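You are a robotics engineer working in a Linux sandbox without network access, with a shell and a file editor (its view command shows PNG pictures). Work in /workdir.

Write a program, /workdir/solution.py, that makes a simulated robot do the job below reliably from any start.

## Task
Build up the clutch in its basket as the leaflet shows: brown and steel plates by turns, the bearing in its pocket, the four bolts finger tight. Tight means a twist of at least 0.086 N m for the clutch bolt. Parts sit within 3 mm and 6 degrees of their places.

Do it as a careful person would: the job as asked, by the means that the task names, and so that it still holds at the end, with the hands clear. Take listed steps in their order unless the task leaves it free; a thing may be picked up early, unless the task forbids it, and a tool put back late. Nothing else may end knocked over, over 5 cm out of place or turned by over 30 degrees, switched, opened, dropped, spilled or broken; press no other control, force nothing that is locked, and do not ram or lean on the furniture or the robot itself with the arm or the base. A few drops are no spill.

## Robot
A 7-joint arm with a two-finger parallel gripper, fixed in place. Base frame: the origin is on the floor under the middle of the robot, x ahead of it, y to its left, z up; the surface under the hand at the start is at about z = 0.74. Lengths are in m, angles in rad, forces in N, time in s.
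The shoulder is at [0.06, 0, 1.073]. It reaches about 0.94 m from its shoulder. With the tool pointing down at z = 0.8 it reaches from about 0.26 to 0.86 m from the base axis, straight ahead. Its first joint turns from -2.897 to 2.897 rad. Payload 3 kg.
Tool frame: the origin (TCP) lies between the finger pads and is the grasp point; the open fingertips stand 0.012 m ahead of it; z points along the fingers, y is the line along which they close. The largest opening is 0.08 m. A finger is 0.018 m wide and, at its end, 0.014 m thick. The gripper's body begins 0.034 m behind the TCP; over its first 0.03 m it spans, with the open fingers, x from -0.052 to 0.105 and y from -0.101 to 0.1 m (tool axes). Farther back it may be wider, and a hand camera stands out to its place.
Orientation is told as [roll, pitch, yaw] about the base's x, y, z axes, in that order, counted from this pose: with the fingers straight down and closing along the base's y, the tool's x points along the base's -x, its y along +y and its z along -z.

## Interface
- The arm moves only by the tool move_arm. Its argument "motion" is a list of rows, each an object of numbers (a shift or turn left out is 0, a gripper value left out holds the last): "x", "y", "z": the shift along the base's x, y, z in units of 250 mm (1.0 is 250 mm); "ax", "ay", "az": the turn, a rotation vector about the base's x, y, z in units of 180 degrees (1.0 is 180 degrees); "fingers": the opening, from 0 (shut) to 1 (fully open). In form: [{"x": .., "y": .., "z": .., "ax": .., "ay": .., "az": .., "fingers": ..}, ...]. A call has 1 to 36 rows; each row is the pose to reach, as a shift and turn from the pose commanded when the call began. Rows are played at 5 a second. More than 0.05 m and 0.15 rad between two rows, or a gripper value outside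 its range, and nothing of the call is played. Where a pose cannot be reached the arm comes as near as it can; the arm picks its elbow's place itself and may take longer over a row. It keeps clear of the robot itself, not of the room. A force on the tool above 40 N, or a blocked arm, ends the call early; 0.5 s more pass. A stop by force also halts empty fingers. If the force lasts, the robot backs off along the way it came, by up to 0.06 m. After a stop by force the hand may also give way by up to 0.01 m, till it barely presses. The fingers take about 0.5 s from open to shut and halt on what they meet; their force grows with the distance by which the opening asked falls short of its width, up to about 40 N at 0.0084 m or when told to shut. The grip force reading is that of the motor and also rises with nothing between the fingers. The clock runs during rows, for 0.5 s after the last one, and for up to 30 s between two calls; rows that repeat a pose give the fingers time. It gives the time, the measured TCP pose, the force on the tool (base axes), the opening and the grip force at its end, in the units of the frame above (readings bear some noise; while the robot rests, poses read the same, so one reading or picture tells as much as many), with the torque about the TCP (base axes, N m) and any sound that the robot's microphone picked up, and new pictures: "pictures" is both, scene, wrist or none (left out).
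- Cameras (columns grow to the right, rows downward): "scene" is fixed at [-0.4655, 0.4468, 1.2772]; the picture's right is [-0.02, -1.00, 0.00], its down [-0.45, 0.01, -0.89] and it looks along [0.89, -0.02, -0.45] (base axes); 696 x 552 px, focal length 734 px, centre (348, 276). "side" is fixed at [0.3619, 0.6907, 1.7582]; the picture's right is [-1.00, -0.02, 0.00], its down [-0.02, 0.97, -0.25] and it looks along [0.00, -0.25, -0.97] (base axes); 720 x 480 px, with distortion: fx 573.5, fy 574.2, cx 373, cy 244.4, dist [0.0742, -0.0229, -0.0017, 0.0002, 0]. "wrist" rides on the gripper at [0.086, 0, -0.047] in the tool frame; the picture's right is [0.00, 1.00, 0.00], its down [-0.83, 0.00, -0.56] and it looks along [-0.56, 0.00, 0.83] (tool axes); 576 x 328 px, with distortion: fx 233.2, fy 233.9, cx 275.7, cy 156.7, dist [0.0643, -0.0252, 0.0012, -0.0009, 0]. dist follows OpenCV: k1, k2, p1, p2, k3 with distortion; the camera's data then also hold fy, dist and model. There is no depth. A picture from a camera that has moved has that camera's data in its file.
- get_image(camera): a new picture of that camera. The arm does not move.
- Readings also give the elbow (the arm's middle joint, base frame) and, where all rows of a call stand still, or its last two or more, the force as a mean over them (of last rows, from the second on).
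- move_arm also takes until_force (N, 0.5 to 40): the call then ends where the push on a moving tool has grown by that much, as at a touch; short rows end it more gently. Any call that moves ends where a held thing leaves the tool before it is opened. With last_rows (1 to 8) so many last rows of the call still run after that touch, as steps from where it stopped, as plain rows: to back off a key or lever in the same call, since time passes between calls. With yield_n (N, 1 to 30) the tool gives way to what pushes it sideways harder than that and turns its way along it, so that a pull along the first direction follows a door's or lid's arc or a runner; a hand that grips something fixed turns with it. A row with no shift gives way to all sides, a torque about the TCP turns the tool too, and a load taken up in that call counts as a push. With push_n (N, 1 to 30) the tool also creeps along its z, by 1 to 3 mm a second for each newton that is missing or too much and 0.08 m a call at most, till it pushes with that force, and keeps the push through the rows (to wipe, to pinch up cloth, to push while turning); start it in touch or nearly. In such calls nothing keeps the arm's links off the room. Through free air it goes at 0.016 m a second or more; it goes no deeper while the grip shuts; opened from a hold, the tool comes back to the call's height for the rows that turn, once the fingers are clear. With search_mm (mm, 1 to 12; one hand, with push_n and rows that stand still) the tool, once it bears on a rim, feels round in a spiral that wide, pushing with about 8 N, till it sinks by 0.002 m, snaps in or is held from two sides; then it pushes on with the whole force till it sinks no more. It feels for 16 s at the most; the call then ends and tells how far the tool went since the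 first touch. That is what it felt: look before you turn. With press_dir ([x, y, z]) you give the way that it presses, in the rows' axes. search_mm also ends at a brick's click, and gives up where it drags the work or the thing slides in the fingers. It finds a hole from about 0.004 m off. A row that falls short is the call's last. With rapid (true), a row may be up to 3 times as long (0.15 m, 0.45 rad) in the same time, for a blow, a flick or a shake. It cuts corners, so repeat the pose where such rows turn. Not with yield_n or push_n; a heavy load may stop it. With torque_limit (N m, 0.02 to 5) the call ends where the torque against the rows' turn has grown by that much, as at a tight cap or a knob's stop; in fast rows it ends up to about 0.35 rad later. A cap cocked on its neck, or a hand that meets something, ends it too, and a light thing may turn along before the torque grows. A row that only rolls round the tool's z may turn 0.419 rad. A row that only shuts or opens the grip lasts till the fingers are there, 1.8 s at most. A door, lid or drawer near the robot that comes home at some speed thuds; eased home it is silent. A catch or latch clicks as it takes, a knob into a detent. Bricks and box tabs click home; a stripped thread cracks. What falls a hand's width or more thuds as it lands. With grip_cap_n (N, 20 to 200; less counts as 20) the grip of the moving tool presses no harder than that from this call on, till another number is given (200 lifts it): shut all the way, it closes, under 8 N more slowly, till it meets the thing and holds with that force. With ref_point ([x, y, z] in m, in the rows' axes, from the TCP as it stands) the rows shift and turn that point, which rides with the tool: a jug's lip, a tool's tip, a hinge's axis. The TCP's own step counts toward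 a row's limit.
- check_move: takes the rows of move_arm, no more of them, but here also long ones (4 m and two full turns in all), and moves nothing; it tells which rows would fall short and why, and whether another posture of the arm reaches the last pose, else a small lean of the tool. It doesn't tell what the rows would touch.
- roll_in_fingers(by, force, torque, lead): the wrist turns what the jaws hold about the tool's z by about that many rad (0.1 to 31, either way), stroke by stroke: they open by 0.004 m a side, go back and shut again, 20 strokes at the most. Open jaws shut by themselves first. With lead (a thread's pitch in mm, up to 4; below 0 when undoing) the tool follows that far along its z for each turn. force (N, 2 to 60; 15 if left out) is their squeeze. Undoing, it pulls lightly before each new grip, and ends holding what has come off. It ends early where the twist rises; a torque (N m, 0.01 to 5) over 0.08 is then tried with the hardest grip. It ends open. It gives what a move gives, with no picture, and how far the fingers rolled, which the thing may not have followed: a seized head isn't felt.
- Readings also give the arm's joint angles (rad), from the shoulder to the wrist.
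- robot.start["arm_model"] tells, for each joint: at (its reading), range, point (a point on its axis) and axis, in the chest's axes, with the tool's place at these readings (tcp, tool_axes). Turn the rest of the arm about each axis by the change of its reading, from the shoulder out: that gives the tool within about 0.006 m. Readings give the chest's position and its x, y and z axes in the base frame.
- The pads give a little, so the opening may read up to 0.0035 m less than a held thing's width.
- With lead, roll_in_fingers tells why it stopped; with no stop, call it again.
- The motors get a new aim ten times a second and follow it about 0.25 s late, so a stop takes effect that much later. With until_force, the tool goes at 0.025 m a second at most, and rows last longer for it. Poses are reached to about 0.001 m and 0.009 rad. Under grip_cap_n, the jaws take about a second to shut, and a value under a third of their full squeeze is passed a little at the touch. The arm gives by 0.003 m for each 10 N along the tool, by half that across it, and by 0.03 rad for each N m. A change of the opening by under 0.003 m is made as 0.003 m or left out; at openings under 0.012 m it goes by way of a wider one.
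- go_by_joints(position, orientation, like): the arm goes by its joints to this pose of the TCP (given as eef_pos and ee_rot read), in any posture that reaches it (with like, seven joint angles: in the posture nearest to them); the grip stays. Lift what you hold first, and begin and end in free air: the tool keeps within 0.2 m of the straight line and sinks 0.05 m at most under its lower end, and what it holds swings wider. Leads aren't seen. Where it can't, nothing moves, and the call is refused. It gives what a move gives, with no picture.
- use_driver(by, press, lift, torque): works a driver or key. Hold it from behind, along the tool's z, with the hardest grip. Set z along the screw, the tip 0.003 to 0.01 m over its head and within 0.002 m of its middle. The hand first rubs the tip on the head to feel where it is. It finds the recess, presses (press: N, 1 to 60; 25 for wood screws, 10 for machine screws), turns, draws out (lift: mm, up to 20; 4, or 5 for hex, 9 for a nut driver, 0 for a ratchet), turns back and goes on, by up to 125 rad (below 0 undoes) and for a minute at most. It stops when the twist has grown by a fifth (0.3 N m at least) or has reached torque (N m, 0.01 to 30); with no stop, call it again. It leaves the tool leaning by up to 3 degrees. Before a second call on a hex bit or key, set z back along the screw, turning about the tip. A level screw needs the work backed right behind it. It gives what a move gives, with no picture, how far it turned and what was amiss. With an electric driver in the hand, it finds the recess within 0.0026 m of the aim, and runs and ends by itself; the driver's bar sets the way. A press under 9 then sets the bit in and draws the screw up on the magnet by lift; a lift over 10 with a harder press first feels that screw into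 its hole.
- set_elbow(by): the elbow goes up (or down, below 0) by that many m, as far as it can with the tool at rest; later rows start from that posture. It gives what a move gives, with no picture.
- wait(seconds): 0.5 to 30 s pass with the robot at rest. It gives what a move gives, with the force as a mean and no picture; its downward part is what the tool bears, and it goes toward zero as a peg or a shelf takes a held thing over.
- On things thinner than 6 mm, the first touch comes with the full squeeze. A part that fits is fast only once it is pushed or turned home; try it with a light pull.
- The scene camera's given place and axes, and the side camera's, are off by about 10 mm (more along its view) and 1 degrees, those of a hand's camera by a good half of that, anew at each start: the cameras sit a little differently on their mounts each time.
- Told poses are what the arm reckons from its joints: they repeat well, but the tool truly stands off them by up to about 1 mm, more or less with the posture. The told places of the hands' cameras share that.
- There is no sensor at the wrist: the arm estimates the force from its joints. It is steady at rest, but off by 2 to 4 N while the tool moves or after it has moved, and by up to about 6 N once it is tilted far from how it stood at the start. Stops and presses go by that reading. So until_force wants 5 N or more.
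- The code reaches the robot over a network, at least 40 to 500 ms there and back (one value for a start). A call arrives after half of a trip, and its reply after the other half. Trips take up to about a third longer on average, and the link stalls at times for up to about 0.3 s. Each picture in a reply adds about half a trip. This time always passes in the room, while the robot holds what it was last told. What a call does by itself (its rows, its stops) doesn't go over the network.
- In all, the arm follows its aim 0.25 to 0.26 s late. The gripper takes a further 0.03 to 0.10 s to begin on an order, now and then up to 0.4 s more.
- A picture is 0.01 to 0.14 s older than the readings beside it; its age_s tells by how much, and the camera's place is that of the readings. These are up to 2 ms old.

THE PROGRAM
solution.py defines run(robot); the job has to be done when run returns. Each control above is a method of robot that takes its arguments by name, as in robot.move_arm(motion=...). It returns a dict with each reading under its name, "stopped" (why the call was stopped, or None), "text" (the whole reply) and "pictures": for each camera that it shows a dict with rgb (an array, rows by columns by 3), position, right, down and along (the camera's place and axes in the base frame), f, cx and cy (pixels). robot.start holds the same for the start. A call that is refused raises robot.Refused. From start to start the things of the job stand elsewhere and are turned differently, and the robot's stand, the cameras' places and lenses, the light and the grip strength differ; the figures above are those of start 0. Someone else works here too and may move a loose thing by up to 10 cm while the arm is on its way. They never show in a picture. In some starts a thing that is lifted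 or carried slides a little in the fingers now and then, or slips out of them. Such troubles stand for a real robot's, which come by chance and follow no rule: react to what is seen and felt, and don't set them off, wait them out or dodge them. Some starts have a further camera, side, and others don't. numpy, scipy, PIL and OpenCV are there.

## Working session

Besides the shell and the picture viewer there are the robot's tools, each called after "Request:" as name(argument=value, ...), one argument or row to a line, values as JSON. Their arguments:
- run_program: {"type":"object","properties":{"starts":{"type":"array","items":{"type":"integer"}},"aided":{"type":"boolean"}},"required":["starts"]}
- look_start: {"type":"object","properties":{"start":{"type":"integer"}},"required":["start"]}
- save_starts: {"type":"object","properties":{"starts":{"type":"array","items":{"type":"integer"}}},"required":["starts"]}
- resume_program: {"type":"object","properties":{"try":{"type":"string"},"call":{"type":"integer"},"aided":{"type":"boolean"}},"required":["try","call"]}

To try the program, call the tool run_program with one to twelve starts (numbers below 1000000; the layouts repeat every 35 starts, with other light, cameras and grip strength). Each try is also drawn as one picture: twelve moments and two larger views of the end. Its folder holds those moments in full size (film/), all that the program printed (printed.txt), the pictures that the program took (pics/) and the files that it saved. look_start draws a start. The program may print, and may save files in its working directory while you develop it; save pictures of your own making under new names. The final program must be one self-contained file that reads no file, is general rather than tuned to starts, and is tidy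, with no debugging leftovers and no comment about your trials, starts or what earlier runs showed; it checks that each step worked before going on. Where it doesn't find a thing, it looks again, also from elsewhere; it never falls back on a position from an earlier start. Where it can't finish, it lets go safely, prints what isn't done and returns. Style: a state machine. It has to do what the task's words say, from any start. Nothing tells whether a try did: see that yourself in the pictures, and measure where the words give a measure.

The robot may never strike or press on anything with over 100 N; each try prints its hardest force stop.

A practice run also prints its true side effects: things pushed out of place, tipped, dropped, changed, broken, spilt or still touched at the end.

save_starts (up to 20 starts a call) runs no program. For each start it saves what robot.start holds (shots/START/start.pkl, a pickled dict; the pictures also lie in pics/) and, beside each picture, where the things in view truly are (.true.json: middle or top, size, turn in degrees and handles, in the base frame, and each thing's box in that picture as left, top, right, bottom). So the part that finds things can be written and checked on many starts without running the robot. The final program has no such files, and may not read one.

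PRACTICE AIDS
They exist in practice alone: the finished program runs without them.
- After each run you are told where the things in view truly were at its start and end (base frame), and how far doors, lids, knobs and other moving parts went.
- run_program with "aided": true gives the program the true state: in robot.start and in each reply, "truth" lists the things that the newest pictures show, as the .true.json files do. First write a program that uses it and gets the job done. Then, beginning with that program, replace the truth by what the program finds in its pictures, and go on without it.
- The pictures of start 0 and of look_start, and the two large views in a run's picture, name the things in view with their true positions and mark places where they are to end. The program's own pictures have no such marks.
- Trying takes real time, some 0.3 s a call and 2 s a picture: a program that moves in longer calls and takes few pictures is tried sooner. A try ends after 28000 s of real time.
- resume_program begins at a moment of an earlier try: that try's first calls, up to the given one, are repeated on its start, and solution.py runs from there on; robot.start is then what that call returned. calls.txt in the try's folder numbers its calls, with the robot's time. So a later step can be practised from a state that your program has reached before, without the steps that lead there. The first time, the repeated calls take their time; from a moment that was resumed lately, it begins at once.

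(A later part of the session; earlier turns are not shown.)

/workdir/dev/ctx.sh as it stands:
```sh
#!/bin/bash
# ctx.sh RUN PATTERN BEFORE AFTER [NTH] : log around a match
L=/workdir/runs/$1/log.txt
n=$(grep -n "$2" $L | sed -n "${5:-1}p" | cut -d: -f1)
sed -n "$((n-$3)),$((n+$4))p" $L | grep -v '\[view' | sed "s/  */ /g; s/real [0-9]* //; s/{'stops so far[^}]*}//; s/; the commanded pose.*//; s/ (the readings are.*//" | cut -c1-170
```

Request:
run_program(
  starts=[113,114,115,116,117,118,119,120,121,122,123,136],
)

```text
start 113: the program ran to its end; ended at 1548 s after 785 calls; force stops 0; side effects: none; picture: runs/039_start113/film.png
truly, at the start (base frame, m): friction plate middle [0.539, -0.032, 0.752], turned -86.0 degrees; steel plate middle [0.542, -0.229, 0.751], turned -87.0 degrees; friction plate middle [0.544, 0.198, 0.752], turned -90.0 degrees; steel plate middle [0.656, -0.24, 0.751], turned -91.0 degrees; friction plate middle [0.675, 0.215, 0.752], turned -90.0 degrees; steel plate middle [0.852, -0.226, 0.748], turned -76.0 degrees; friction plate middle [0.821, 0.217, 0.752], turned -88.0 degrees; pressure plate middle [0.854, 0.029, 0.749], turned -100.0 degrees; clutch spring middle [0.477, 0.089, 0.752], turned 79.0 degrees; clutch spring middle [0.859, -0.134, 0.752], turned -57.0 degrees; clutch spring middle [0.738, 0.094, 0.752], turned -63.0 degrees; clutch spring middle [0.625, -0.077, 0.752], turned -2.0 degrees; lifter plate middle [0.537, 0.1, 0.753], turned -88.0 degrees; release bearing middle [0.502, -0.135, 0.745], turned -52.0 degrees; clutch bolt middle [0.585, -0.115, 0.748], turned 85.0 degrees; clutch bolt middle [0.684, -0.153, 0.748], turned 54.0 degrees
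truly, at the end (base frame, m): friction plate middle [0.688, -0.007, 0.767], turned -90.0 degrees; steel plate middle [0.688, -0.007, 0.77], turned -180.0 degrees; friction plate middle [0.688, -0.006, 0.772], turned -90.0 degrees; steel plate middle [0.687, -0.006, 0.775], turned -179.0 degrees; friction plate middle [0.688, -0.006, 0.777], turned -180.0 degrees; steel plate middle [0.688, -0.007, 0.78], turned 92.0 degrees; friction plate middle [0.688, -0.007, 0.782], turned 180.0 degrees; pressure plate middle [0.687, -0.007, 0.793], turned -90.0 degrees; clutch spring middle [0.67, 0.01, 0.801], turned 63.0 degrees; clutch spring middle [0.705, -0.025, 0.801], turned -42.0 degrees; clutch spring middle [0.67, -0.025, 0.801], turned -50.0 degrees; clutch spring middle [0.706, 0.011, 0.801], turned -3.0 degrees; lifter plate middle [0.688, -0.006, 0.816], turned -90.0 degrees; release bearing middle [0.687, -0.006, 0.82], turned -12.0 degrees; clutch bolt middle [0.67, -0.024, 0.818], turned -92.0 degrees; clutch bolt middle [0.706, -0.024, 0.818], turned -100.0 degrees
The clutch is built up and its bolts are tight. (t 1548)

start 114: the program ran to its end; ended at 1340 s after 794 calls; force stops 0; side effects: none; picture: runs/039_start114/film.png
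truly, at the start (base frame, m): friction plate middle [0.274, 0.417, 0.752], turned -41.0 degrees; steel plate middle [0.422, 0.274, 0.751], turned -50.0 degrees; friction plate middle [0.125, 0.571, 0.752], turned -45.0 degrees; steel plate middle [0.529, 0.341, 0.751], turned -45.0 degrees; friction plate middle [0.268, 0.618, 0.747], turned -46.0 degrees; steel plate middle [0.627, 0.405, 0.751], turned -46.0 degrees; friction plate middle [0.372, 0.79, 0.747], turned -51.0 degrees; pressure plate middle [0.511, 0.61, 0.749], turned 50.0 degrees; clutch spring middle [0.471, 0.49, 0.752], turned 176.0 degrees; clutch spring middle [0.396, 0.375, 0.752], turned -14.0 degrees; clutch spring middle [0.59, 0.545, 0.752], turned -75.0 degrees; clutch spring middle [0.408, 0.631, 0.752], turned -21.0 degrees; lifter plate middle [0.183, 0.471, 0.752], turned -39.0 degrees; release bearing middle [0.301, 0.312, 0.745], turned 54.0 degrees; clutch bolt middle [0.428, 0.39, 0.755], turned -45.0 degrees; clutch bolt middle [0.485, 0.408, 0.748], turned 169.0 degrees
truly, at the end (base frame, m): friction plate middle [0.385, 0.517, 0.767], turned 45.0 degrees; steel plate middle [0.385, 0.517, 0.77], turned 45.0 degrees; friction plate middle [0.386, 0.518, 0.772], turned -45.0 degrees; steel plate middle [0.385, 0.517, 0.775], turned -45.0 degrees; friction plate middle [0.386, 0.517, 0.777], turned 0.0 degrees; friction plate middle [0.385, 0.518, 0.782], turned -90.0 degrees; pressure plate middle [0.386, 0.517, 0.793], turned 135.0 degrees; clutch spring middle [0.385, 0.541, 0.801], turned 162.0 degrees; clutch spring middle [0.36, 0.517, 0.801], turned 30.0 degrees; clutch spring middle [0.41, 0.517, 0.801], turned -59.0 degrees; clutch spring middle [0.384, 0.492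, 0.801], turned -35.0 degrees; lifter plate middle [0.385, 0.517, 0.816], turned 45.0 degrees; release bearing middle [0.385, 0.517, 0.82], turned 74.0 degrees; clutch bolt middle [0.385, 0.542, 0.818], turned -82.0 degrees; clutch bolt middle [0.36, 0.517, 0.818], turned -33.0 degrees; clutch bolt middle [0.385, 0.492, 0.818], turned -44.0 degrees
The clutch is built up and its bolts are tight. (t 1340)

start 115: the program ran to its end; ended at 1585 s after 930 calls; force stops 1, the hardest at 40 N; side effects: none; picture: runs/039_start115/film.png
truly, at the start (base frame, m): friction plate middle [0.281, 0.484, 0.752], turned -45.0 degrees; steel plate middle [0.458, 0.33, 0.751], turned -45.0 degrees; friction plate middle [0.125, 0.641, 0.752], turned -45.0 degrees; steel plate middle [0.539, 0.424, 0.751], turned -48.0 degrees; friction plate middle [0.228, 0.738, 0.752], turned -46.0 degrees; steel plate middle [0.643, 0.497, 0.748], turned -45.0 degrees; friction plate middle [0.334, 0.803, 0.751], turned -46.0 degrees; pressure plate middle [0.461, 0.665, 0.749], turned -119.0 degrees; clutch spring middle [0.271, 0.589, 0.752], turned -48.0 degrees; clutch spring middle [0.573, 0.579, 0.752], turned -73.0 degrees; clutch spring middle [0.293, 0.655, 0.752], turned 134.0 degrees; clutch spring middle [0.373, 0.411, 0.752], turned 31.0 degrees; lifter plate middle [0.181, 0.531, 0.75], turned -41.0 degrees; release bearing middle [0.371, 0.354, 0.745], turned -57.0 degrees; clutch bolt middle [0.39, 0.451, 0.748], turned 43.0 degrees; clutch bolt middle [0.458, 0.453, 0.748], turned 178.0 degrees
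truly, at the end (base frame, m): friction plate middle [0.386, 0.587, 0.767], turned 45.0 degrees; steel plate middle [0.385, 0.587, 0.77], turned -45.0 degrees; friction plate middle [0.385, 0.588, 0.772], turned -44.0 degrees; steel plate middle [0.386, 0.588, 0.775], turned -45.0 degrees; friction plate middle [0.386, 0.588, 0.777], turned -45.0 degrees; steel plate middle [0.386, 0.588, 0.78], turned -135.0 degrees; friction plate middle [0.386, 0.588, 0.782], turned 0.0 degrees; pressure plate middle [0.385, 0.588, 0.793], turned 135.0 degrees; clutch spring middle [0.385, 0.613, 0.801], turned -88.0 degrees; clutch spring middle [0.41, 0.588, 0.801], turned -28.0 degrees; clutch spring middle [0.385, 0.563, 0.801], turned 133.0 degrees; clutch spring middle [0.36, 0.588, 0.801], turned 31.0 degrees; lifter plate middle [0.385, 0.587, 0.816], turned 45.0 degrees; release bearing middle [0.385, 0.587, 0.82], turned 12.0 degrees; clutch bolt middle [0.385, 0.613, 0.818], turned -41.0 degrees; clutch bolt middle [0.385, 0.563, 0.818], turned -61.0 degrees
Setback: the fingers do not get at the brown plate (t 358)
The clutch is built up and its bolts are tight. (t 1585)

start 116: the program ran to its end; ended at 1907 s after 958 calls; force stops 4, the hardest at 52 N; side effects: none; picture: runs/039_start116/film.png
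truly, at the start (base frame, m): friction plate middle [0.45, 0.38, 0.752], turned -48.0 degrees; steel plate middle [0.625, 0.187, 0.747], turned -42.0 degrees; friction plate middle [0.302, 0.535, 0.752], turned -45.0 degrees; steel plate middle [0.741, 0.298, 0.751], turned -45.0 degrees; friction plate middle [0.394, 0.625, 0.752], turned -44.0 degrees; steel plate middle [0.794, 0.394, 0.751], turned -45.0 degrees; friction plate middle [0.496, 0.725, 0.752], turned -49.0 degrees; pressure plate middle [0.636, 0.627, 0.749], turned -44.0 degrees; clutch spring middle [0.555, 0.597, 0.752], turned 143.0 degrees; clutch spring middle [0.466, 0.282, 0.752], turned 23.0 degrees; clutch spring middle [0.573, 0.261, 0.752], turned 85.0 degrees; clutch spring middle [0.462, 0.553, 0.752], turned -173.0 degrees; lifter plate middle [0.344, 0.427, 0.749], turned -47.0 degrees; release bearing middle [0.509, 0.252, 0.745], turned 157.0 degrees; clutch bolt middle [0.581, 0.305, 0.748], turned 133.0 degrees; clutch bolt middle [0.603, 0.418, 0.748], turned -92.0 degrees
truly, at the end (base frame, m): friction plate middle [0.562, 0.481, 0.767], turned -45.0 degrees; steel plate middle [0.563, 0.481, 0.77], turned -45.0 degrees; friction plate middle [0.561, 0.481, 0.775], turned -135.0 degrees; steel plate middle [0.561, 0.481, 0.772], turned -45.0 degrees; friction plate middle [0.563, 0.482, 0.78], turned -135.0 degrees; steel plate middle [0.562, 0.482, 0.777], turned -135.0 degrees; friction plate middle [0.496, 0.725, 0.752], turned -49.0 degrees; pressure plate middle [0.636, 0.627, 0.749], turned -44.0 degrees; clutch spring middle [0.555, 0.597, 0.752], turned 143.0 degrees; clutch spring middle [0.466, 0.282, 0.752], turned 23.0 degrees; clutch spring middle [0.573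, 0.261, 0.752], turned 85.0 degrees; clutch spring middle [0.462, 0.553, 0.752], turned -173.0 degrees; lifter plate middle [0.344, 0.427, 0.749], turned -47.0 degrees; release bearing middle [0.509, 0.252, 0.745], turned 157.0 degrees; clutch bolt middle [0.581, 0.305, 0.748], turned 133.0 degrees; clutch bolt middle [0.603, 0.418, 0.748], turned -92.0 degrees
Setback: the hand was stopped on its way up: stopped in row 3: the force on the tool passed its limit at 40 N (the readings are from after the stop) (t 225)
Setback: the hand was stopped on its way up: stopped in row 3: the force on the tool passed its limit at 40 N (the readings are from after the stop) (t 228)
Setback: the hand was stopped on its way up: stopped in row 3: the force on the tool passed its limit at 50 N (the readings are from after the stop) (t 232)
Setback: the hand was stopped on its way up: stopped in row 4: the force on the tool passed its limit at 52 N (the readings are from after the stop) (t 236)
Setback: the steel plate does not sit in its place (t 257)
Setback: no steel plate is in sight (t 646)
Setback: no steel plate is in sight (t 714)
Setback: no steel plate is in sight (t 820)
Setback: no steel plate is in sight (t 923)
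Setback: no steel plate is in sight (t 1036)
Setback: no steel plate is in sight (t 1138)
Setback: no steel plate is in sight (t 1251)
Setback: no steel plate is in sight (t 1355)
Setback: no steel plate is in sight (t 1468)
Setback: no steel plate is in sight (t 1570)
Setback: no steel plate is in sight (t 1684)
Setback: no steel plate is in sight (t 1786)
Setback: no steel plate is in sight (t 1900)
Not done: (t 1907)

start 117: the program ran to its end; ended at 1241 s after 743 calls; force stops 0; side effects: none; picture: runs/039_start117/film.png
truly, at the start (base frame, m): friction plate middle [0.439, 0.375, 0.752], turned -49.0 degrees; steel plate middle [0.595, 0.225, 0.751], turned -45.0 degrees; friction plate middle [0.305, 0.536, 0.752], turned -46.0 degrees; steel plate middle [0.72, 0.315, 0.751], turned -42.0 degrees; friction plate middle [0.413, 0.624, 0.752], turned -47.0 degrees; steel plate middle [0.798, 0.485, 0.746], turned -43.0 degrees; friction plate middle [0.49, 0.723, 0.752], turned -45.0 degrees; pressure plate middle [0.697, 0.566, 0.749], turned -119.0 degrees; clutch spring middle [0.569, 0.374, 0.752], turned -42.0 degrees; clutch spring middle [0.569, 0.68, 0.752], turned 50.0 degrees; clutch spring middle [0.527, 0.612, 0.752], turned -81.0 degrees; clutch spring middle [0.609, 0.631, 0.752], turned -102.0 degrees; lifter plate middle [0.378, 0.454, 0.753], turned -45.0 degrees; release bearing middle [0.489, 0.284, 0.745], turned 19.0 degrees; clutch bolt middle [0.57, 0.316, 0.748], turned -39.0 degrees; clutch bolt middle [0.669, 0.383, 0.748], turned -120.0 degrees
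truly, at the end (base frame, m): friction plate middle [0.562, 0.481, 0.767], turned -135.0 degrees; steel plate middle [0.562, 0.482, 0.77], turned -45.0 degrees; friction plate middle [0.563, 0.482, 0.773], turned -135.0 degrees; steel plate middle [0.563, 0.481, 0.775], turned -135.0 degrees; friction plate middle [0.562, 0.481, 0.778], turned -45.0 degrees; steel plate middle [0.768, 0.478, 0.741], turned 17.0 degrees; friction plate middle [0.49, 0.723, 0.752], turned -45.0 degrees; pressure plate middle [0.697, 0.566, 0.749], turned -119.0 degrees; clutch spring middle [0.569, 0.374, 0.752], turned -42.0 degrees; clutch spring middle [0.569, 0.68, 0.752], turned 50.0 degrees; clutch spring middle [0.527, 0.612, 0.752], turned -81.0 degrees; clutch spring middle [0.609, 0.631, 0.752], turned -102.0 degrees; lifter plate middle [0.378, 0.454, 0.753], turned -45.0 degrees; release bearing middle [0.489, 0.284, 0.745], turned 19.0 degrees; clutch bolt middle [0.57, 0.316, 0.748], turned -39.0 degrees; clutch bolt middle [0.669, 0.383, 0.748], turned -120.0 degrees
Setback: the fingers missed the steel plate (t 326)
Setback: the steel plate has slipped out of the fingers (t 400)
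Setback: the steel plate cannot be reached (t 500)
Setback: the steel plate cannot be reached (t 567)
Setback: the steel plate cannot be reached (t 652)
Setback: the steel plate cannot be reached (t 721)
Setback: the steel plate cannot be reached (t 798)
Setback: the steel plate cannot be reached (t 879)
Setback: the steel plate cannot be reached (t 946)
Setback: the steel plate cannot be reached (t 1015)
Setback: the steel plate cannot be reached (t 1092)
Setback: the steel plate cannot be reached (t 1172)
Setback: the steel plate cannot be reached (t 1238)
Not done: (t 1241)

start 118: the program ran to its end; ended at 1585 s after 937 calls; force stops 0; side effects: none; picture: runs/039_start118/film.png
truly, at the start (base frame, m): friction plate middle [0.342, 0.42, 0.752], turned -42.0 degrees; steel plate middle [0.511, 0.252, 0.751], turned -45.0 degrees; friction plate middle [0.196, 0.571, 0.752], turned -45.0 degrees; steel plate middle [0.6, 0.341, 0.751], turned -45.0 degrees; friction plate middle [0.334, 0.633, 0.748], turned -44.0 degrees; steel plate middle [0.704, 0.471, 0.748], turned -50.0 degrees; friction plate middle [0.387, 0.766, 0.752], turned -45.0 degrees; pressure plate middle [0.555, 0.634, 0.749], turned -40.0 degrees; clutch spring middle [0.622, 0.581, 0.752], turned -6.0 degrees; clutch spring middle [0.22, 0.45, 0.752], turned -135.0 degrees; clutch spring middle [0.318, 0.534, 0.752], turned 47.0 degrees; clutch spring middle [0.448, 0.665, 0.752], turned -48.0 degrees; lifter plate middle [0.255, 0.492, 0.752], turned -48.0 degrees; release bearing middle [0.418, 0.283, 0.745], turned 152.0 degrees; clutch bolt middle [0.438, 0.395, 0.748], turned -61.0 degrees; clutch bolt middle [0.544, 0.472, 0.748], turned -105.0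 degrees
truly, at the end (base frame, m): friction plate middle [0.456, 0.518, 0.767], turned 45.0 degrees; steel plate middle [0.456, 0.517, 0.77], turned -45.0 degrees; friction plate middle [0.457, 0.517, 0.772], turned -45.0 degrees; steel plate middle [0.456, 0.517, 0.775], turned -45.0 degrees; friction plate middle [0.456, 0.517, 0.782], turned -44.0 degrees; steel plate middle [0.456, 0.516, 0.78], turned -135.0 degrees; friction plate middle [0.455, 0.517, 0.777], turned -45.0 degrees; pressure plate middle [0.456, 0.516, 0.793], turned -135.0 degrees; clutch spring middle [0.481, 0.516, 0.801], turned -6.0 degrees; clutch spring middle [0.43, 0.517, 0.801], turned -60.0 degrees; clutch spring middle [0.455, 0.492, 0.801], turned 49.0 degrees; clutch spring middle [0.456, 0.541, 0.801], turned -63.0 degrees; lifter plate middle [0.455, 0.517, 0.816], turned -135.0 degrees; release bearing middle [0.455, 0.517, 0.82], turned -173.0 degrees; clutch bolt middle [0.456, 0.542, 0.818], turned -27.0 degrees; clutch bolt middle [0.456, 0.492, 0.818], turned 22.0 degrees
Setback: the spring is not where it was (t 506)
Setback: the lifter plate is not where it was (t 644)
The clutch is built up and its bolts are tight. (t 1585)

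start 119: the program ran to its end; ended at 1466 s after 855 calls; force stops 0; side effects: none; picture: runs/039_start119/film.png
truly, at the start (base frame, m): friction plate middle [0.352, 0.342, 0.752], turned -45.0 degrees; steel plate middle [0.502, 0.178, 0.751], turned -50.0 degrees; friction plate middle [0.217, 0.498, 0.752], turned -45.0 degrees; steel plate middle [0.594, 0.263, 0.751], turned -46.0 degrees; friction plate middle [0.294, 0.601, 0.752], turned -46.0 degrees; steel plate middle [0.72, 0.355, 0.747], turned -45.0 degrees; friction plate middle [0.384, 0.688, 0.752], turned -45.0 degrees; pressure plate middle [0.573, 0.551, 0.749], turned -115.0 degrees; clutch spring middle [0.33, 0.509, 0.752], turned 26.0 degrees; clutch spring middle [0.376, 0.535, 0.752], turned 79.0 degrees; clutch spring middle [0.414, 0.561, 0.752], turned 99.0 degrees; clutch spring middle [0.514, 0.627, 0.752], turned 128.0 degrees; lifter plate middle [0.271, 0.412, 0.753], turned -45.0 degrees; release bearing middle [0.416, 0.257, 0.745], turned -179.0 degrees; clutch bolt middle [0.473, 0.325, 0.748], turned -114.0 degrees; clutch bolt middle [0.517, 0.377, 0.748], turned -53.0 degrees
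truly, at the end (base frame, m): friction plate middle [0.456, 0.447, 0.767], turned 45.0 degrees; steel plate middle [0.456, 0.447, 0.77], turned -45.0 degrees; friction plate middle [0.456, 0.447, 0.772], turned 45.0 degrees; steel plate middle [0.456, 0.446, 0.775], turned -45.0 degrees; friction plate middle [0.456, 0.447, 0.777], turned -45.0 degrees; steel plate middle [0.456, 0.446, 0.78], turned -135.0 degrees; friction plate middle [0.455, 0.446, 0.782], turned -45.0 degrees; pressure plate middle [0.455, 0.446, 0.793], turned -45.0 degrees; clutch spring middle [0.431, 0.447, 0.801], turned 11.0 degrees; clutch spring middle [0.455, 0.471, 0.801], turned 78.0 degrees; clutch spring middle [0.456, 0.422, 0.801], turned 113.0 degrees; clutch spring middle [0.481, 0.446, 0.801], turned 128.0 degrees; lifter plate middle [0.456, 0.446, 0.816], turned -45.0 degrees; release bearing middle [0.456, 0.446, 0.82], turned -165.0 degrees; clutch bolt middle [0.456, 0.471, 0.818], turned -38.0 degrees; clutch bolt middle [0.456, 0.421, 0.818], turned -39.0 degrees
The clutch is built up and its bolts are tight. (t 1466)

start 120: the program ran to its end; ended at 2255 s after 1284 calls; force stops 0; side effects: none; picture: runs/039_start120/film.png
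truly, at the start (base frame, m): friction plate middle [0.356, 0.415, 0.752], turned -51.0 degrees; steel plate middle [0.517, 0.259, 0.751], turned -49.0 degrees; friction plate middle [0.183, 0.558, 0.752], turned -47.0 degrees; steel plate middle [0.596, 0.343, 0.751], turned -47.0 degrees; friction plate middle [0.29, 0.665, 0.752], turned -45.0 degrees; steel plate middle [0.713, 0.463, 0.749], turned -44.0 degrees; friction plate middle [0.384, 0.759, 0.752], turned -45.0 degrees; pressure plate middle [0.573, 0.584, 0.749], turned -48.0 degrees; clutch spring middle [0.387, 0.626, 0.752], turned -119.0 degrees; clutch spring middle [0.421, 0.667, 0.752], turned -69.0 degrees; clutch spring middle [0.527, 0.658, 0.752], turned -56.0 degrees; clutch spring middle [0.375, 0.586, 0.752], turned -144.0 degrees; lifter plate middle [0.28, 0.513, 0.751], turned -49.0 degrees; release bearing middle [0.432, 0.341, 0.745], turned -80.0 degrees; clutch bolt middle [0.495, 0.353, 0.748], turned -124.0 degrees; clutch bolt middle [0.568, 0.432, 0.748], turned 27.0 degrees
truly, at the end (base frame, m): friction plate middle [0.455, 0.517, 0.767], turned 45.0 degrees; steel plate middle [0.456, 0.517, 0.77], turned -44.0 degrees; friction plate middle [0.456, 0.517, 0.772], turned -45.0 degrees; steel plate middle [0.456, 0.517, 0.775], turned -45.0 degrees; friction plate middle [0.457, 0.517, 0.777], turned -45.0 degrees; steel plate middle [0.456, 0.517, 0.78], turned -90.0 degrees; friction plate middle [0.455, 0.517, 0.783], turned -45.0 degrees; pressure plate middle [0.456, 0.517, 0.794], turned -135.0 degrees; clutch spring middle [0.456, 0.542, 0.801], turned -104.0 degrees; clutch spring middle [0.456, 0.492, 0.801], turned -100.0 degrees; clutch spring middle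 [0.481, 0.517, 0.801], turned -56.0 degrees; clutch spring middle [0.431, 0.516, 0.801], turned -145.0 degrees; lifter plate middle [0.456, 0.517, 0.816], turned 46.0 degrees; release bearing middle [0.456, 0.517, 0.82], turned -28.0 degrees; clutch bolt middle [0.456, 0.542, 0.819], turned 159.0 degrees; clutch bolt middle [0.357, 0.415, 0.75], turned -48.0 degrees
Setback: the arm was stopped on its way: stopped in row 6: the held thing left the tool (t 1043)
Setback: the bolt is not where it was (t 1274)
Setback: the bolt is not where it was (t 1324)
Setback: no bolt is in sight (t 1388)
Setback: no bolt is in sight (t 1487)
Setback: the bolt is not where it was (t 1605)
Setback: the bolt is not where it was (t 1672)
Setback: the bolt is not where it was (t 1754)
Setback: no bolt is in sight (t 1802)
Setback: the bolt is not where it was (t 1923)
Setback: no bolt is in sight (t 1971)
Setback: the bolt is not where it was (t 2088)
Setback: no bolt is in sight (t 2136)
Setback: the bolt is not where it was (t 2252)
Not done: (t 2255)

start 121: the program ran to its end; ended at 1534 s after 910 calls; force stops 0; side effects: none; picture: runs/039_start121/film.png
truly, at the start (base frame, m): friction plate middle [0.387, 0.448, 0.752], turned -45.0 degrees; steel plate middle [0.531, 0.271, 0.751], turned -48.0 degrees; friction plate middle [0.237, 0.614, 0.752], turned -45.0 degrees; steel plate middle [0.632, 0.373, 0.751], turned -50.0 degrees; friction plate middle [0.325, 0.7, 0.752], turned -45.0 degrees; steel plate middle [0.719, 0.453, 0.751], turned -44.0 degrees; friction plate middle [0.419, 0.794, 0.752], turned -45.0 degrees; pressure plate middle [0.565, 0.661, 0.749], turned -52.0 degrees; clutch spring middle [0.341, 0.593, 0.752],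 turned -148.0 degrees; clutch spring middle [0.378, 0.563, 0.752], turned 19.0 degrees; clutch spring middle [0.654, 0.608, 0.752], turned -132.0 degrees; clutch spring middle [0.409, 0.598, 0.752], turned 122.0 degrees; lifter plate middle [0.292, 0.51, 0.753], turned -48.0 degrees; release bearing middle [0.499, 0.38, 0.745], turned 62.0 degrees; clutch bolt middle [0.503, 0.44, 0.748], turned 174.0 degrees; clutch bolt middle [0.572, 0.524, 0.748], turned -179.0 degrees
truly, at the end (base frame, m): friction plate middle [0.49, 0.552, 0.767], turned 45.0 degrees; steel plate middle [0.492, 0.552, 0.77], turned -45.0 degrees; friction plate middle [0.492, 0.553, 0.772], turned -45.0 degrees; steel plate middle [0.492, 0.552, 0.775], turned -44.0 degrees; friction plate middle [0.492, 0.553, 0.777], turned -45.0 degrees; steel plate middle [0.491, 0.552, 0.78], turned 135.0 degrees; friction plate middle [0.492, 0.553, 0.782], turned -135.0 degrees; pressure plate middle [0.492, 0.552, 0.793], turned -135.0 degrees; clutch spring middle [0.491, 0.578, 0.801], turned -148.0 degrees; clutch spring middle [0.491, 0.527, 0.801], turned 74.0 degrees; clutch spring middle [0.516, 0.552, 0.801], turned -104.0 degrees; clutch spring middle [0.466, 0.552, 0.801], turned 121.0 degrees; lifter plate middle [0.491, 0.552, 0.816], turned 45.0 degrees; release bearing middle [0.491, 0.552, 0.82], turned 131.0 degrees; clutch bolt middle [0.491, 0.577, 0.818], turned -92.0 degrees; clutch bolt middle [0.491, 0.527, 0.818], turned -77.0 degrees
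Setback: the hand was stopped on its way up: stopped in row 4: the held thing left the tool (t 442)
The lifter plate has slid in the fingers. (t 629)
The clutch is built up and its bolts are tight. (t 1534)

start 122: the program ran to its end; ended at 1539 s after 850 calls; force stops 0; side effects: none; picture: runs/039_start122/film.png
truly, at the start (base frame, m): friction plate middle [0.235, 0.365, 0.752], turned -37.0 degrees; steel plate middle [0.373, 0.215, 0.747], turned -38.0 degrees; friction plate middle [0.09, 0.535, 0.752], turned -45.0 degrees; steel plate middle [0.499, 0.313, 0.751], turned -43.0 degrees; friction plate middle [0.184, 0.629, 0.752], turned -45.0 degrees; steel plate middle [0.615, 0.418, 0.749], turned -44.0 degrees; friction plate middle [0.278, 0.723, 0.752], turned -45.0 degrees; pressure plate middle [0.467, 0.594, 0.749], turned -47.0 degrees; clutch spring middle [0.376, 0.616, 0.752], turned -70.0 degrees; clutch spring middle [0.232, 0.507, 0.752], turned -138.0 degrees; clutch spring middle [0.399, 0.708, 0.752], turned -45.0 degrees; clutch spring middle [0.425, 0.675, 0.752], turned -55.0 degrees; lifter plate middle [0.15, 0.445, 0.752], turned -57.0 degrees; release bearing middle [0.335, 0.323, 0.745], turned -107.0 degrees; clutch bolt middle [0.36, 0.384, 0.748], turned 55.0 degrees; clutch bolt middle [0.409, 0.418, 0.748], turned 96.0 degrees
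truly, at the end (base frame, m): friction plate middle [0.35, 0.482, 0.767], turned -45.0 degrees; steel plate middle [0.35, 0.482, 0.77], turned 44.0 degrees; friction plate middle [0.35, 0.482, 0.772], turned -46.0 degrees; steel plate middle [0.35, 0.482, 0.775], turned -45.0 degrees; friction plate middle [0.35, 0.481, 0.777], turned -46.0 degrees; steel plate middle [0.35, 0.482, 0.78], turned 1.0 degrees; friction plate middle [0.35, 0.482, 0.782], turned -45.0 degrees; pressure plate middle [0.35, 0.481, 0.793], turned 45.0 degrees; clutch spring middle [0.35, 0.507, 0.801], turned -70.0 degrees; clutch spring middle [0.326, 0.481, 0.801], turned -147.0 degrees; clutch spring middle [0.374, 0.482, 0.801], turned 1.0 degrees; clutch spring middle [0.35, 0.456, 0.801], turned -26.0 degrees; lifter plate middle [0.35, 0.481, 0.816], turned -134.0 degrees; release bearing middle [0.35, 0.481, 0.82], turned -63.0 degrees; clutch bolt middle [0.35, 0.507, 0.818], turned -38.0 degrees; clutch bolt middle [0.35, 0.457, 0.818], turned -88.0 degrees
The clutch is built up and its bolts are tight. (t 1539)

start 123: the program ran to its end; ended at 1498 s after 848 calls; force stops 0; side effects: none; picture: runs/039_start123/film.png
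truly, at the start (base frame, m): friction plate middle [0.324, 0.342, 0.749], turned -45.0 degrees; steel plate middle [0.468, 0.215, 0.751], turned -56.0 degrees; friction plate middle [0.161, 0.535, 0.752], turned -45.0 degrees; steel plate middle [0.575, 0.314, 0.751], turned -45.0 degrees; friction plate middle [0.255, 0.629, 0.752], turned -45.0 degrees; steel plate middle [0.655, 0.4, 0.751], turned -43.0 degrees; friction plate middle [0.347, 0.715, 0.752], turned -46.0 degrees; pressure plate middle [0.483, 0.584, 0.749], turned -148.0 degrees; clutch spring middle [0.383, 0.279, 0.752], turned -28.0 degrees; clutch spring middle [0.359, 0.617, 0.752], turned 148.0 degrees; clutch spring middle [0.675, 0.485, 0.752], turned 81.0 degrees; clutch spring middle [0.612, 0.553, 0.752], turned -61.0 degrees; lifter plate middle [0.267, 0.478, 0.749], turned -48.0 degrees; release bearing middle [0.444, 0.337, 0.745], turned 129.0 degrees; clutch bolt middle [0.395, 0.416, 0.75], turned -141.0 degrees; clutch bolt middle [0.516, 0.362, 0.748], turned -160.0 degrees
truly, at the end (base frame, m): friction plate middle [0.422, 0.482, 0.772], turned -45.0 degrees; steel plate middle [0.42, 0.482, 0.77], turned -45.0 degrees; friction plate middle [0.421, 0.481, 0.767], turned -44.0 degrees; steel plate middle [0.421, 0.481, 0.775], turned -45.0 degrees; friction plate middle [0.42, 0.482, 0.777], turned -45.0 degrees; steel plate middle [0.421, 0.481, 0.78], turned -45.0 degrees; friction plate middle [0.42, 0.482, 0.782], turned -45.0 degrees; pressure plate middle [0.421, 0.481, 0.793], turned 135.0 degrees; clutch spring middle [0.395, 0.481, 0.801], turned -28.0 degrees; clutch spring middle [0.42, 0.507, 0.801], turned 163.0 degrees; clutch spring middle [0.445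, 0.482, 0.801], turned 97.0 degrees; clutch spring middle [0.42, 0.456, 0.801], turned -45.0 degrees; lifter plate middle [0.42, 0.482, 0.816], turned 45.0 degrees; release bearing middle [0.42, 0.481, 0.82], turned -152.0 degrees; clutch bolt middle [0.421, 0.507, 0.818], turned -26.0 degrees; clutch bolt middle [0.421, 0.457, 0.818], turned -38.0 degrees
The clutch is built up and its bolts are tight. (t 1498)

start 136: the program ran to its end; ended at 1476 s after 865 calls; force stops 0; side effects: none; picture: runs/039_start136/film.png
truly, at the start (base frame, m): friction plate middle [0.281, 0.413, 0.752], turned -45.0 degrees; steel plate middle [0.459, 0.217, 0.749], turned -30.0 degrees; friction plate middle [0.125, 0.571, 0.752], turned -45.0 degrees; steel plate middle [0.526, 0.336, 0.751], turned -44.0 degrees; friction plate middle [0.219, 0.665, 0.752], turned -45.0 degrees; steel plate middle [0.657, 0.478, 0.748], turned -37.0 degrees; friction plate middle [0.309, 0.758, 0.752], turned -45.0 degrees; pressure plate middle [0.398, 0.654, 0.749], turned -159.0 degrees; clutch spring middle [0.498, 0.557, 0.752], turned -83.0 degrees; clutch spring middle [0.487, 0.62, 0.752], turned -8.0 degrees; clutch spring middle [0.461, 0.734, 0.752], turned 25.0 degrees; clutch spring middle [0.307, 0.596, 0.752], turned 87.0 degrees; lifter plate middle [0.173, 0.469, 0.75], turned -53.0 degrees; release bearing middle [0.342, 0.225, 0.745], turned 173.0 degrees; clutch bolt middle [0.385, 0.425, 0.748], turned -134.0 degrees; clutch bolt middle [0.478, 0.4, 0.748], turned -82.0 degrees
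truly, at the end (base frame, m): friction plate middle [0.386, 0.516, 0.767], turned 45.0 degrees; steel plate middle [0.385, 0.517, 0.775], turned 0.0 degrees; friction plate middle [0.385, 0.517, 0.772], turned -45.0 degrees; steel plate middle [0.385, 0.517, 0.77], turned -46.0 degrees; friction plate middle [0.385, 0.517, 0.777], turned -45.0 degrees; steel plate middle [0.385, 0.517, 0.78], turned -45.0 degrees; friction plate middle [0.385, 0.517, 0.782], turned -45.0 degrees; pressure plate middle [0.386, 0.517, 0.793], turned -135.0 degrees; clutch spring middle [0.385, 0.543, 0.801], turned -38.0 degrees; clutch spring middle [0.385, 0.491, 0.801], turned -7.0 degrees; clutch spring middle [0.41, 0.517, 0.801], turned 69.0 degrees; clutch spring middle [0.36, 0.517, 0.801], turned 102.0 degrees; lifter plate middle [0.385, 0.517, 0.816], turned 45.0 degrees; release bearing middle [0.385, 0.517, 0.82], turned -112.0 degrees; clutch bolt middle [0.385, 0.542, 0.818], turned -27.0 degrees; clutch bolt middle [0.36, 0.517, 0.818], turned -30.0 degrees
The clutch is built up and its bolts are tight. (t 1476)
```

```bash
cd /workdir/dev; ./ctx.sh 039_start116 'Setback: the hand was stopped' 34 60 | cut -c1-200
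```

```text
examine t 162
 [t 165.4 n10 p [600.8 245.5 821.6] err [ 0.6 -0. 0.8 0.4 -3.4 5.5] F [-0.4, -0.2, -0.2, -0.02] w 79.9 g 0 ]
 [t 169.6 n9 p [632.7 231.7 820. ] err [-0.2 -0.1 -0.8 -0.3 4.5 -0.5] F [-0.3, -0.9, 0.8, 0.12] w 79.9 g 0 ]
 measure steel plate q 0.93 at [-125.09 -226.51 12.12] tilt 0.3
plan t 170
 rack 0.48 at [ -97.51 -226.49 0. ] yaw 0
 grasp cost 0.73 own 0.00 final True twist 113 lean 0 r 619 yaw 90 room 26 obstruction 0.00 tips 6.6
pick t 170
 [t 175.7 n7 p [633.3 233.2 783.9] err [ 0. -0.1 0.2 -3. -0.1 3.5] F [0.9, 1.2, 0.6, 0.05] w 25.9 g 0 ]
 hover q 0.90 n 139 moved [-0.06 -0.31 -0.02 -2.97 -2.43 0.41]
 [t 179.6 n11 p [632.6 233.2 759.1] err [-0.7 0. 0.2 0. 0. 0. ] F [-0.5, 0.1, -0.1, 0.03] w 25.9 g 0 ]
 [t 185.8 n2 p [632.6 233.2 759.1] err [-0.7 0. 0.2 0. 0. 0. ] F [-0.5, 0.1, -0.1, 0.03] w 37.2 g 0 ]
 [t 187.5 n4 p [633.6 233.2 783.6] err [ 0.3 0. -0.3 0. 0. 0. ] F [0.0, 0.2, 0.1, -0.13] w 37.2 g 0 ]
carry t 188
 release at [ 0. 0. 49.6], twist 1 lean 0 w 37.2
 [t 194.6 n27 p [561.8 483. 840.3] err [-0.3 0.6 -0.3 -2.4 2.8 1.1] F [-1.0, 0.6, -0.6, 0.05] w 37.2 g 0 ]
check_hold t 195
 hold same 0.67 n 120 other 0.67 n 120 [-0.21 0.13 -0.06 0.99 1.93 1.36]
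 in hand q 0.67 n 120 moved [-0.21 0.14 -0.05 0.97 1.85 1.36] slide 0.3
set_in t 195
 [t 198.1 n4 p [562.6 481.8 840.3] err [ 0.8 -0.2 0. -0.2 -1.4 -9. ] F [-0.3, 0.6, 0.2, 0.0] w 37.2 g 0 ]
 [t 199.8 n4 p [561.5 481.9 840.4] err [ 0.7 -0.1 0.1 -0.2 -1.4 -8.7] F [-0.7, 0.2, 0.5, -0.02] w 37.2 g 0 ]
 off by [-0.53 -0.22 -0.14 4.11 2.03 -0.24]
 [t 203.1 n17 p [561.6 482. 814.9] err [ 0.8 0. 18.6 1.2 -9.9 -10.8] F [-0.9, 0.3, 0.8, -0.02] w 37.2 g 0 stopped in row 12: the force on the tool changed by as much as w
 part at [-0.33 0.22 67.95]
 [t 221.9 n3 p [561.9 481.7 796.6] err [ 0.3 -0.3 -18.3 8.4 -4.4 -42. ] F [8.5, 12.8, 3.7, -0.05] w 37.2 g 0 {'the tool went since the first touch': [0.0001, -0.0002, 0.0
 searched, part at [-0.26 -0.18 49.65]
 [t 223.4 n2 p [562. 478. 796.7] err [ 0.1 -3.7 0.1 -8.4 1.7 6.9] F [4.9, 2.1, 7.1, 0.09] w 24.5 g 1 ]
 [t 225.0 n7 p [561.1 477.8 798.1] err [ -0.8 -3.9 -54.5 -8.7 16.6 16.1] F [3.3, 3.5, -2.4, 0.02] w 24.0 g 0 stopped in row 3: the force on the tool passed its limit at 4
Setback: the hand was stopped on its way up: stopped in row 3: the force on the tool passed its limit at 40 N
recover t 225
 [t 228.5 n7 p [560.9 478. 800.9] err [ -0.2 0.2 -53.2 7.2 5.5 7. ] F [1.9, 3.4, -2.7, 0.02] w 24.0 g 0 stopped in row 3: the force on the tool passed its limit at 40 N
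Setback: the hand was stopped on its way up: stopped in row 3: the force on the tool passed its limit at 40 N
recover t 228
 [t 232.3 n7 p [560.7 478.1 800.4] err [ -0.2 0.1 -56.4 4.3 5.6 7. ] F [5.0, 3.7, -4.1, 0.07] w 24.2 g 0 stopped in row 3: the force on the tool passed its limit at 50 N
Setback: the hand was stopped on its way up: stopped in row 3: the force on the tool passed its limit at 50 N
recover t 232
 [t 236.1 n7 p [560.2 478.6 800.9] err [ -0.6 0.6 -56. 4.3 4.2 8. ] F [2.1, -0.2, -3.4, 0.02] w 24.2 g 1 stopped in row 4: the force on the tool passed its limit at 52 N
Setback: the hand was stopped on its way up: stopped in row 4: the force on the tool passed its limit at 52 N
recover t 236
 [t 240.5 n7 p [561.3 478.7 856.1] err [ 0.3 -0.1 -0.3 0. 0. 0. ] F [-0.8, 1.1, 0.8, 0.01] w 24.2 g 0 ]
verify t 240
 [t 243.0 n5 p [551.9 473.4 859.2] err [ 0.5 -0.7 0.1 4.9 -5. 0.6] F [-0.3, -0.3, 0.7, 0.0] w 79.9 g 0 ]
 seated q 0.62 n 146 off [-0.29 -0.37 14.98 0.01 -0.72 -3.2 ]
 face 0.96 n 34
 [t 248.9 n17 p [553.6 492.5 859.4] err [-0.2 0.2 0.3 2.2 4.9 2.4] F [-0.5, 0.3, -0.1, -0.05] w 79.9 g 0 ]
 seated q 0.58 n 290 off [-0.33 -0.23 14.64 1.96 -0.32 3.1 ]
 face 0.94 n 72
 [t 257.4 n29 p [569.5 471.9 858.7] err [-0.1 0.2 -0.4 1.4 -1.4 -1.2] F [0.5, -0.4, 1.1, 0.07] w 79.9 g 0 ]
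 seated q 0.60 n 434 off [-0.19 -0.32 14.44 2.28 1.39 6.72]
 face 0.94 n 109
Setback: the steel plate does not sit in its place
recover t 257
 [t 262.0 n3 p [569.7 472.1 873.9] err [ 0.2 0.2 0.2 1.4 -1.4 0. ] F [-0.4, -1.4, -0.6, -0.08] w 79.9 g 0 ]
search_basket t 262
 [t 264.6 n5 p [576.6 464.4 881.9] err [ 0.3 -0.2 -0.1 1.4 -1.4 -1.2] F [-1.2, 0.1, -0.3, -0.03] w 79.9 g 0 ]
 [t 270.3 n17 p [578.5 496.8 882.2] err [-0.5 0.1 0.2 -6.4 -3.4 -0.8] F [-0.8, -0.2, -0.1, 0.0] w 79.9 g 0 ]
 [t 278.5 n29 p [544.7 467. 881.8] err [ 0.4 -0.3 -0.2 0. 0. 2.6] F [0.1, 0.0, -0.1, 0.03] w 79.9 g 0 ]
 [t 284.2 n17 p [547. 499.9 882.3] err [-0. 0.6 0.3 0.1 5.7 -2.6] F [-0.3, 0.0, 0.2, 0.08] w 79.9 g 0 ]
 [t 288.2 n9 p [585.6 458.5 878.5] err [-0.6 -0. -0.3 -2.5 -6. 0.9] F [0.3, 0.9, 1.0, 0.1] w 79.9 g 0 ]
 stray steel plate q 0.29 n 619 at [-1.06 2.97 62.99] tilt 36.2
survey t 288
 [t 297.3 n16 p [301.7 522. 844.2] err [ 0.4 -0.5 0.1 4.6 3.4 -1.9] F [-0.8, 0.5, 0.6, 0.01] w 79.9 g 0 ]
 [t 301.8 n11 p [424.3 401.3 838.8] err [ 0.3 0.5 0. -2.4 -5.8 -0.3] F [-1.3, 0.0, 0.2, 0.07] w 79.9 g 0 ]
 [t 306.2 n10 p [520.9 290.4 838.9] err [-0.4 0. 0.1 2.1 5.7 0.9] F [-1.5, 0.5, 0.7, 0.01] w 79.9 g 0 ]
 [t 311.6 n16 p [582.5 206.2 841.9] err [ 0.2 -0.1 -0.1 1.1 2.6 -3.6] F [0.2, 0.4, 0.0, -0.05] w 79.9 g 0 ]
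 [t 317.3 n17 p [718.8 282.3 838.5] err [-0.3 -0. -0.3 -3.7 -3.7 4.7] F [-1.8, -1.3, 0.9, -0.03] w 79.9 g 0 ]
 [t 321.6 n10 p [621.5 390.3 839.3] err [ 0.3 0.3 0.5 2.4 5.1 -0.6] F [-1.0, -0.6, 0.2, 0.01] w 79.9 g 0 ]
 [t 326.0 n11 p [522.3 498.6 838.6] err [-0.3 -0.5 -0.2 -1.3 -4.2 -3.4] F [-0.9, -0.9, 0.7, -0.09] w 79.9 g 0 ]
 [t 330.2 n10 p [423. 608.8 838.3] err [ 0.3 -0. -0.5 -4.1 -2.3 -1.1] F [-0.3, 0.6, 0.6, 0.02] w 79.9 g 0 ]
 [t 346.7 n66 p [458. 712.6 839.5] err [-0.6 -0.1 0.7 2.4 -2.5 5.3] F [0.6, -0.6, -0.6, -0.02] w 79.9 g 0 ]
 [t 350.9 n10 p [561.8 614.7 838.4] err [ 0.7 -0.1 -0.4 -1.3 -5.1 -0.1] F [0.4, 0.4, -0.1, 0.01] w 79.9 g 0 ]
```

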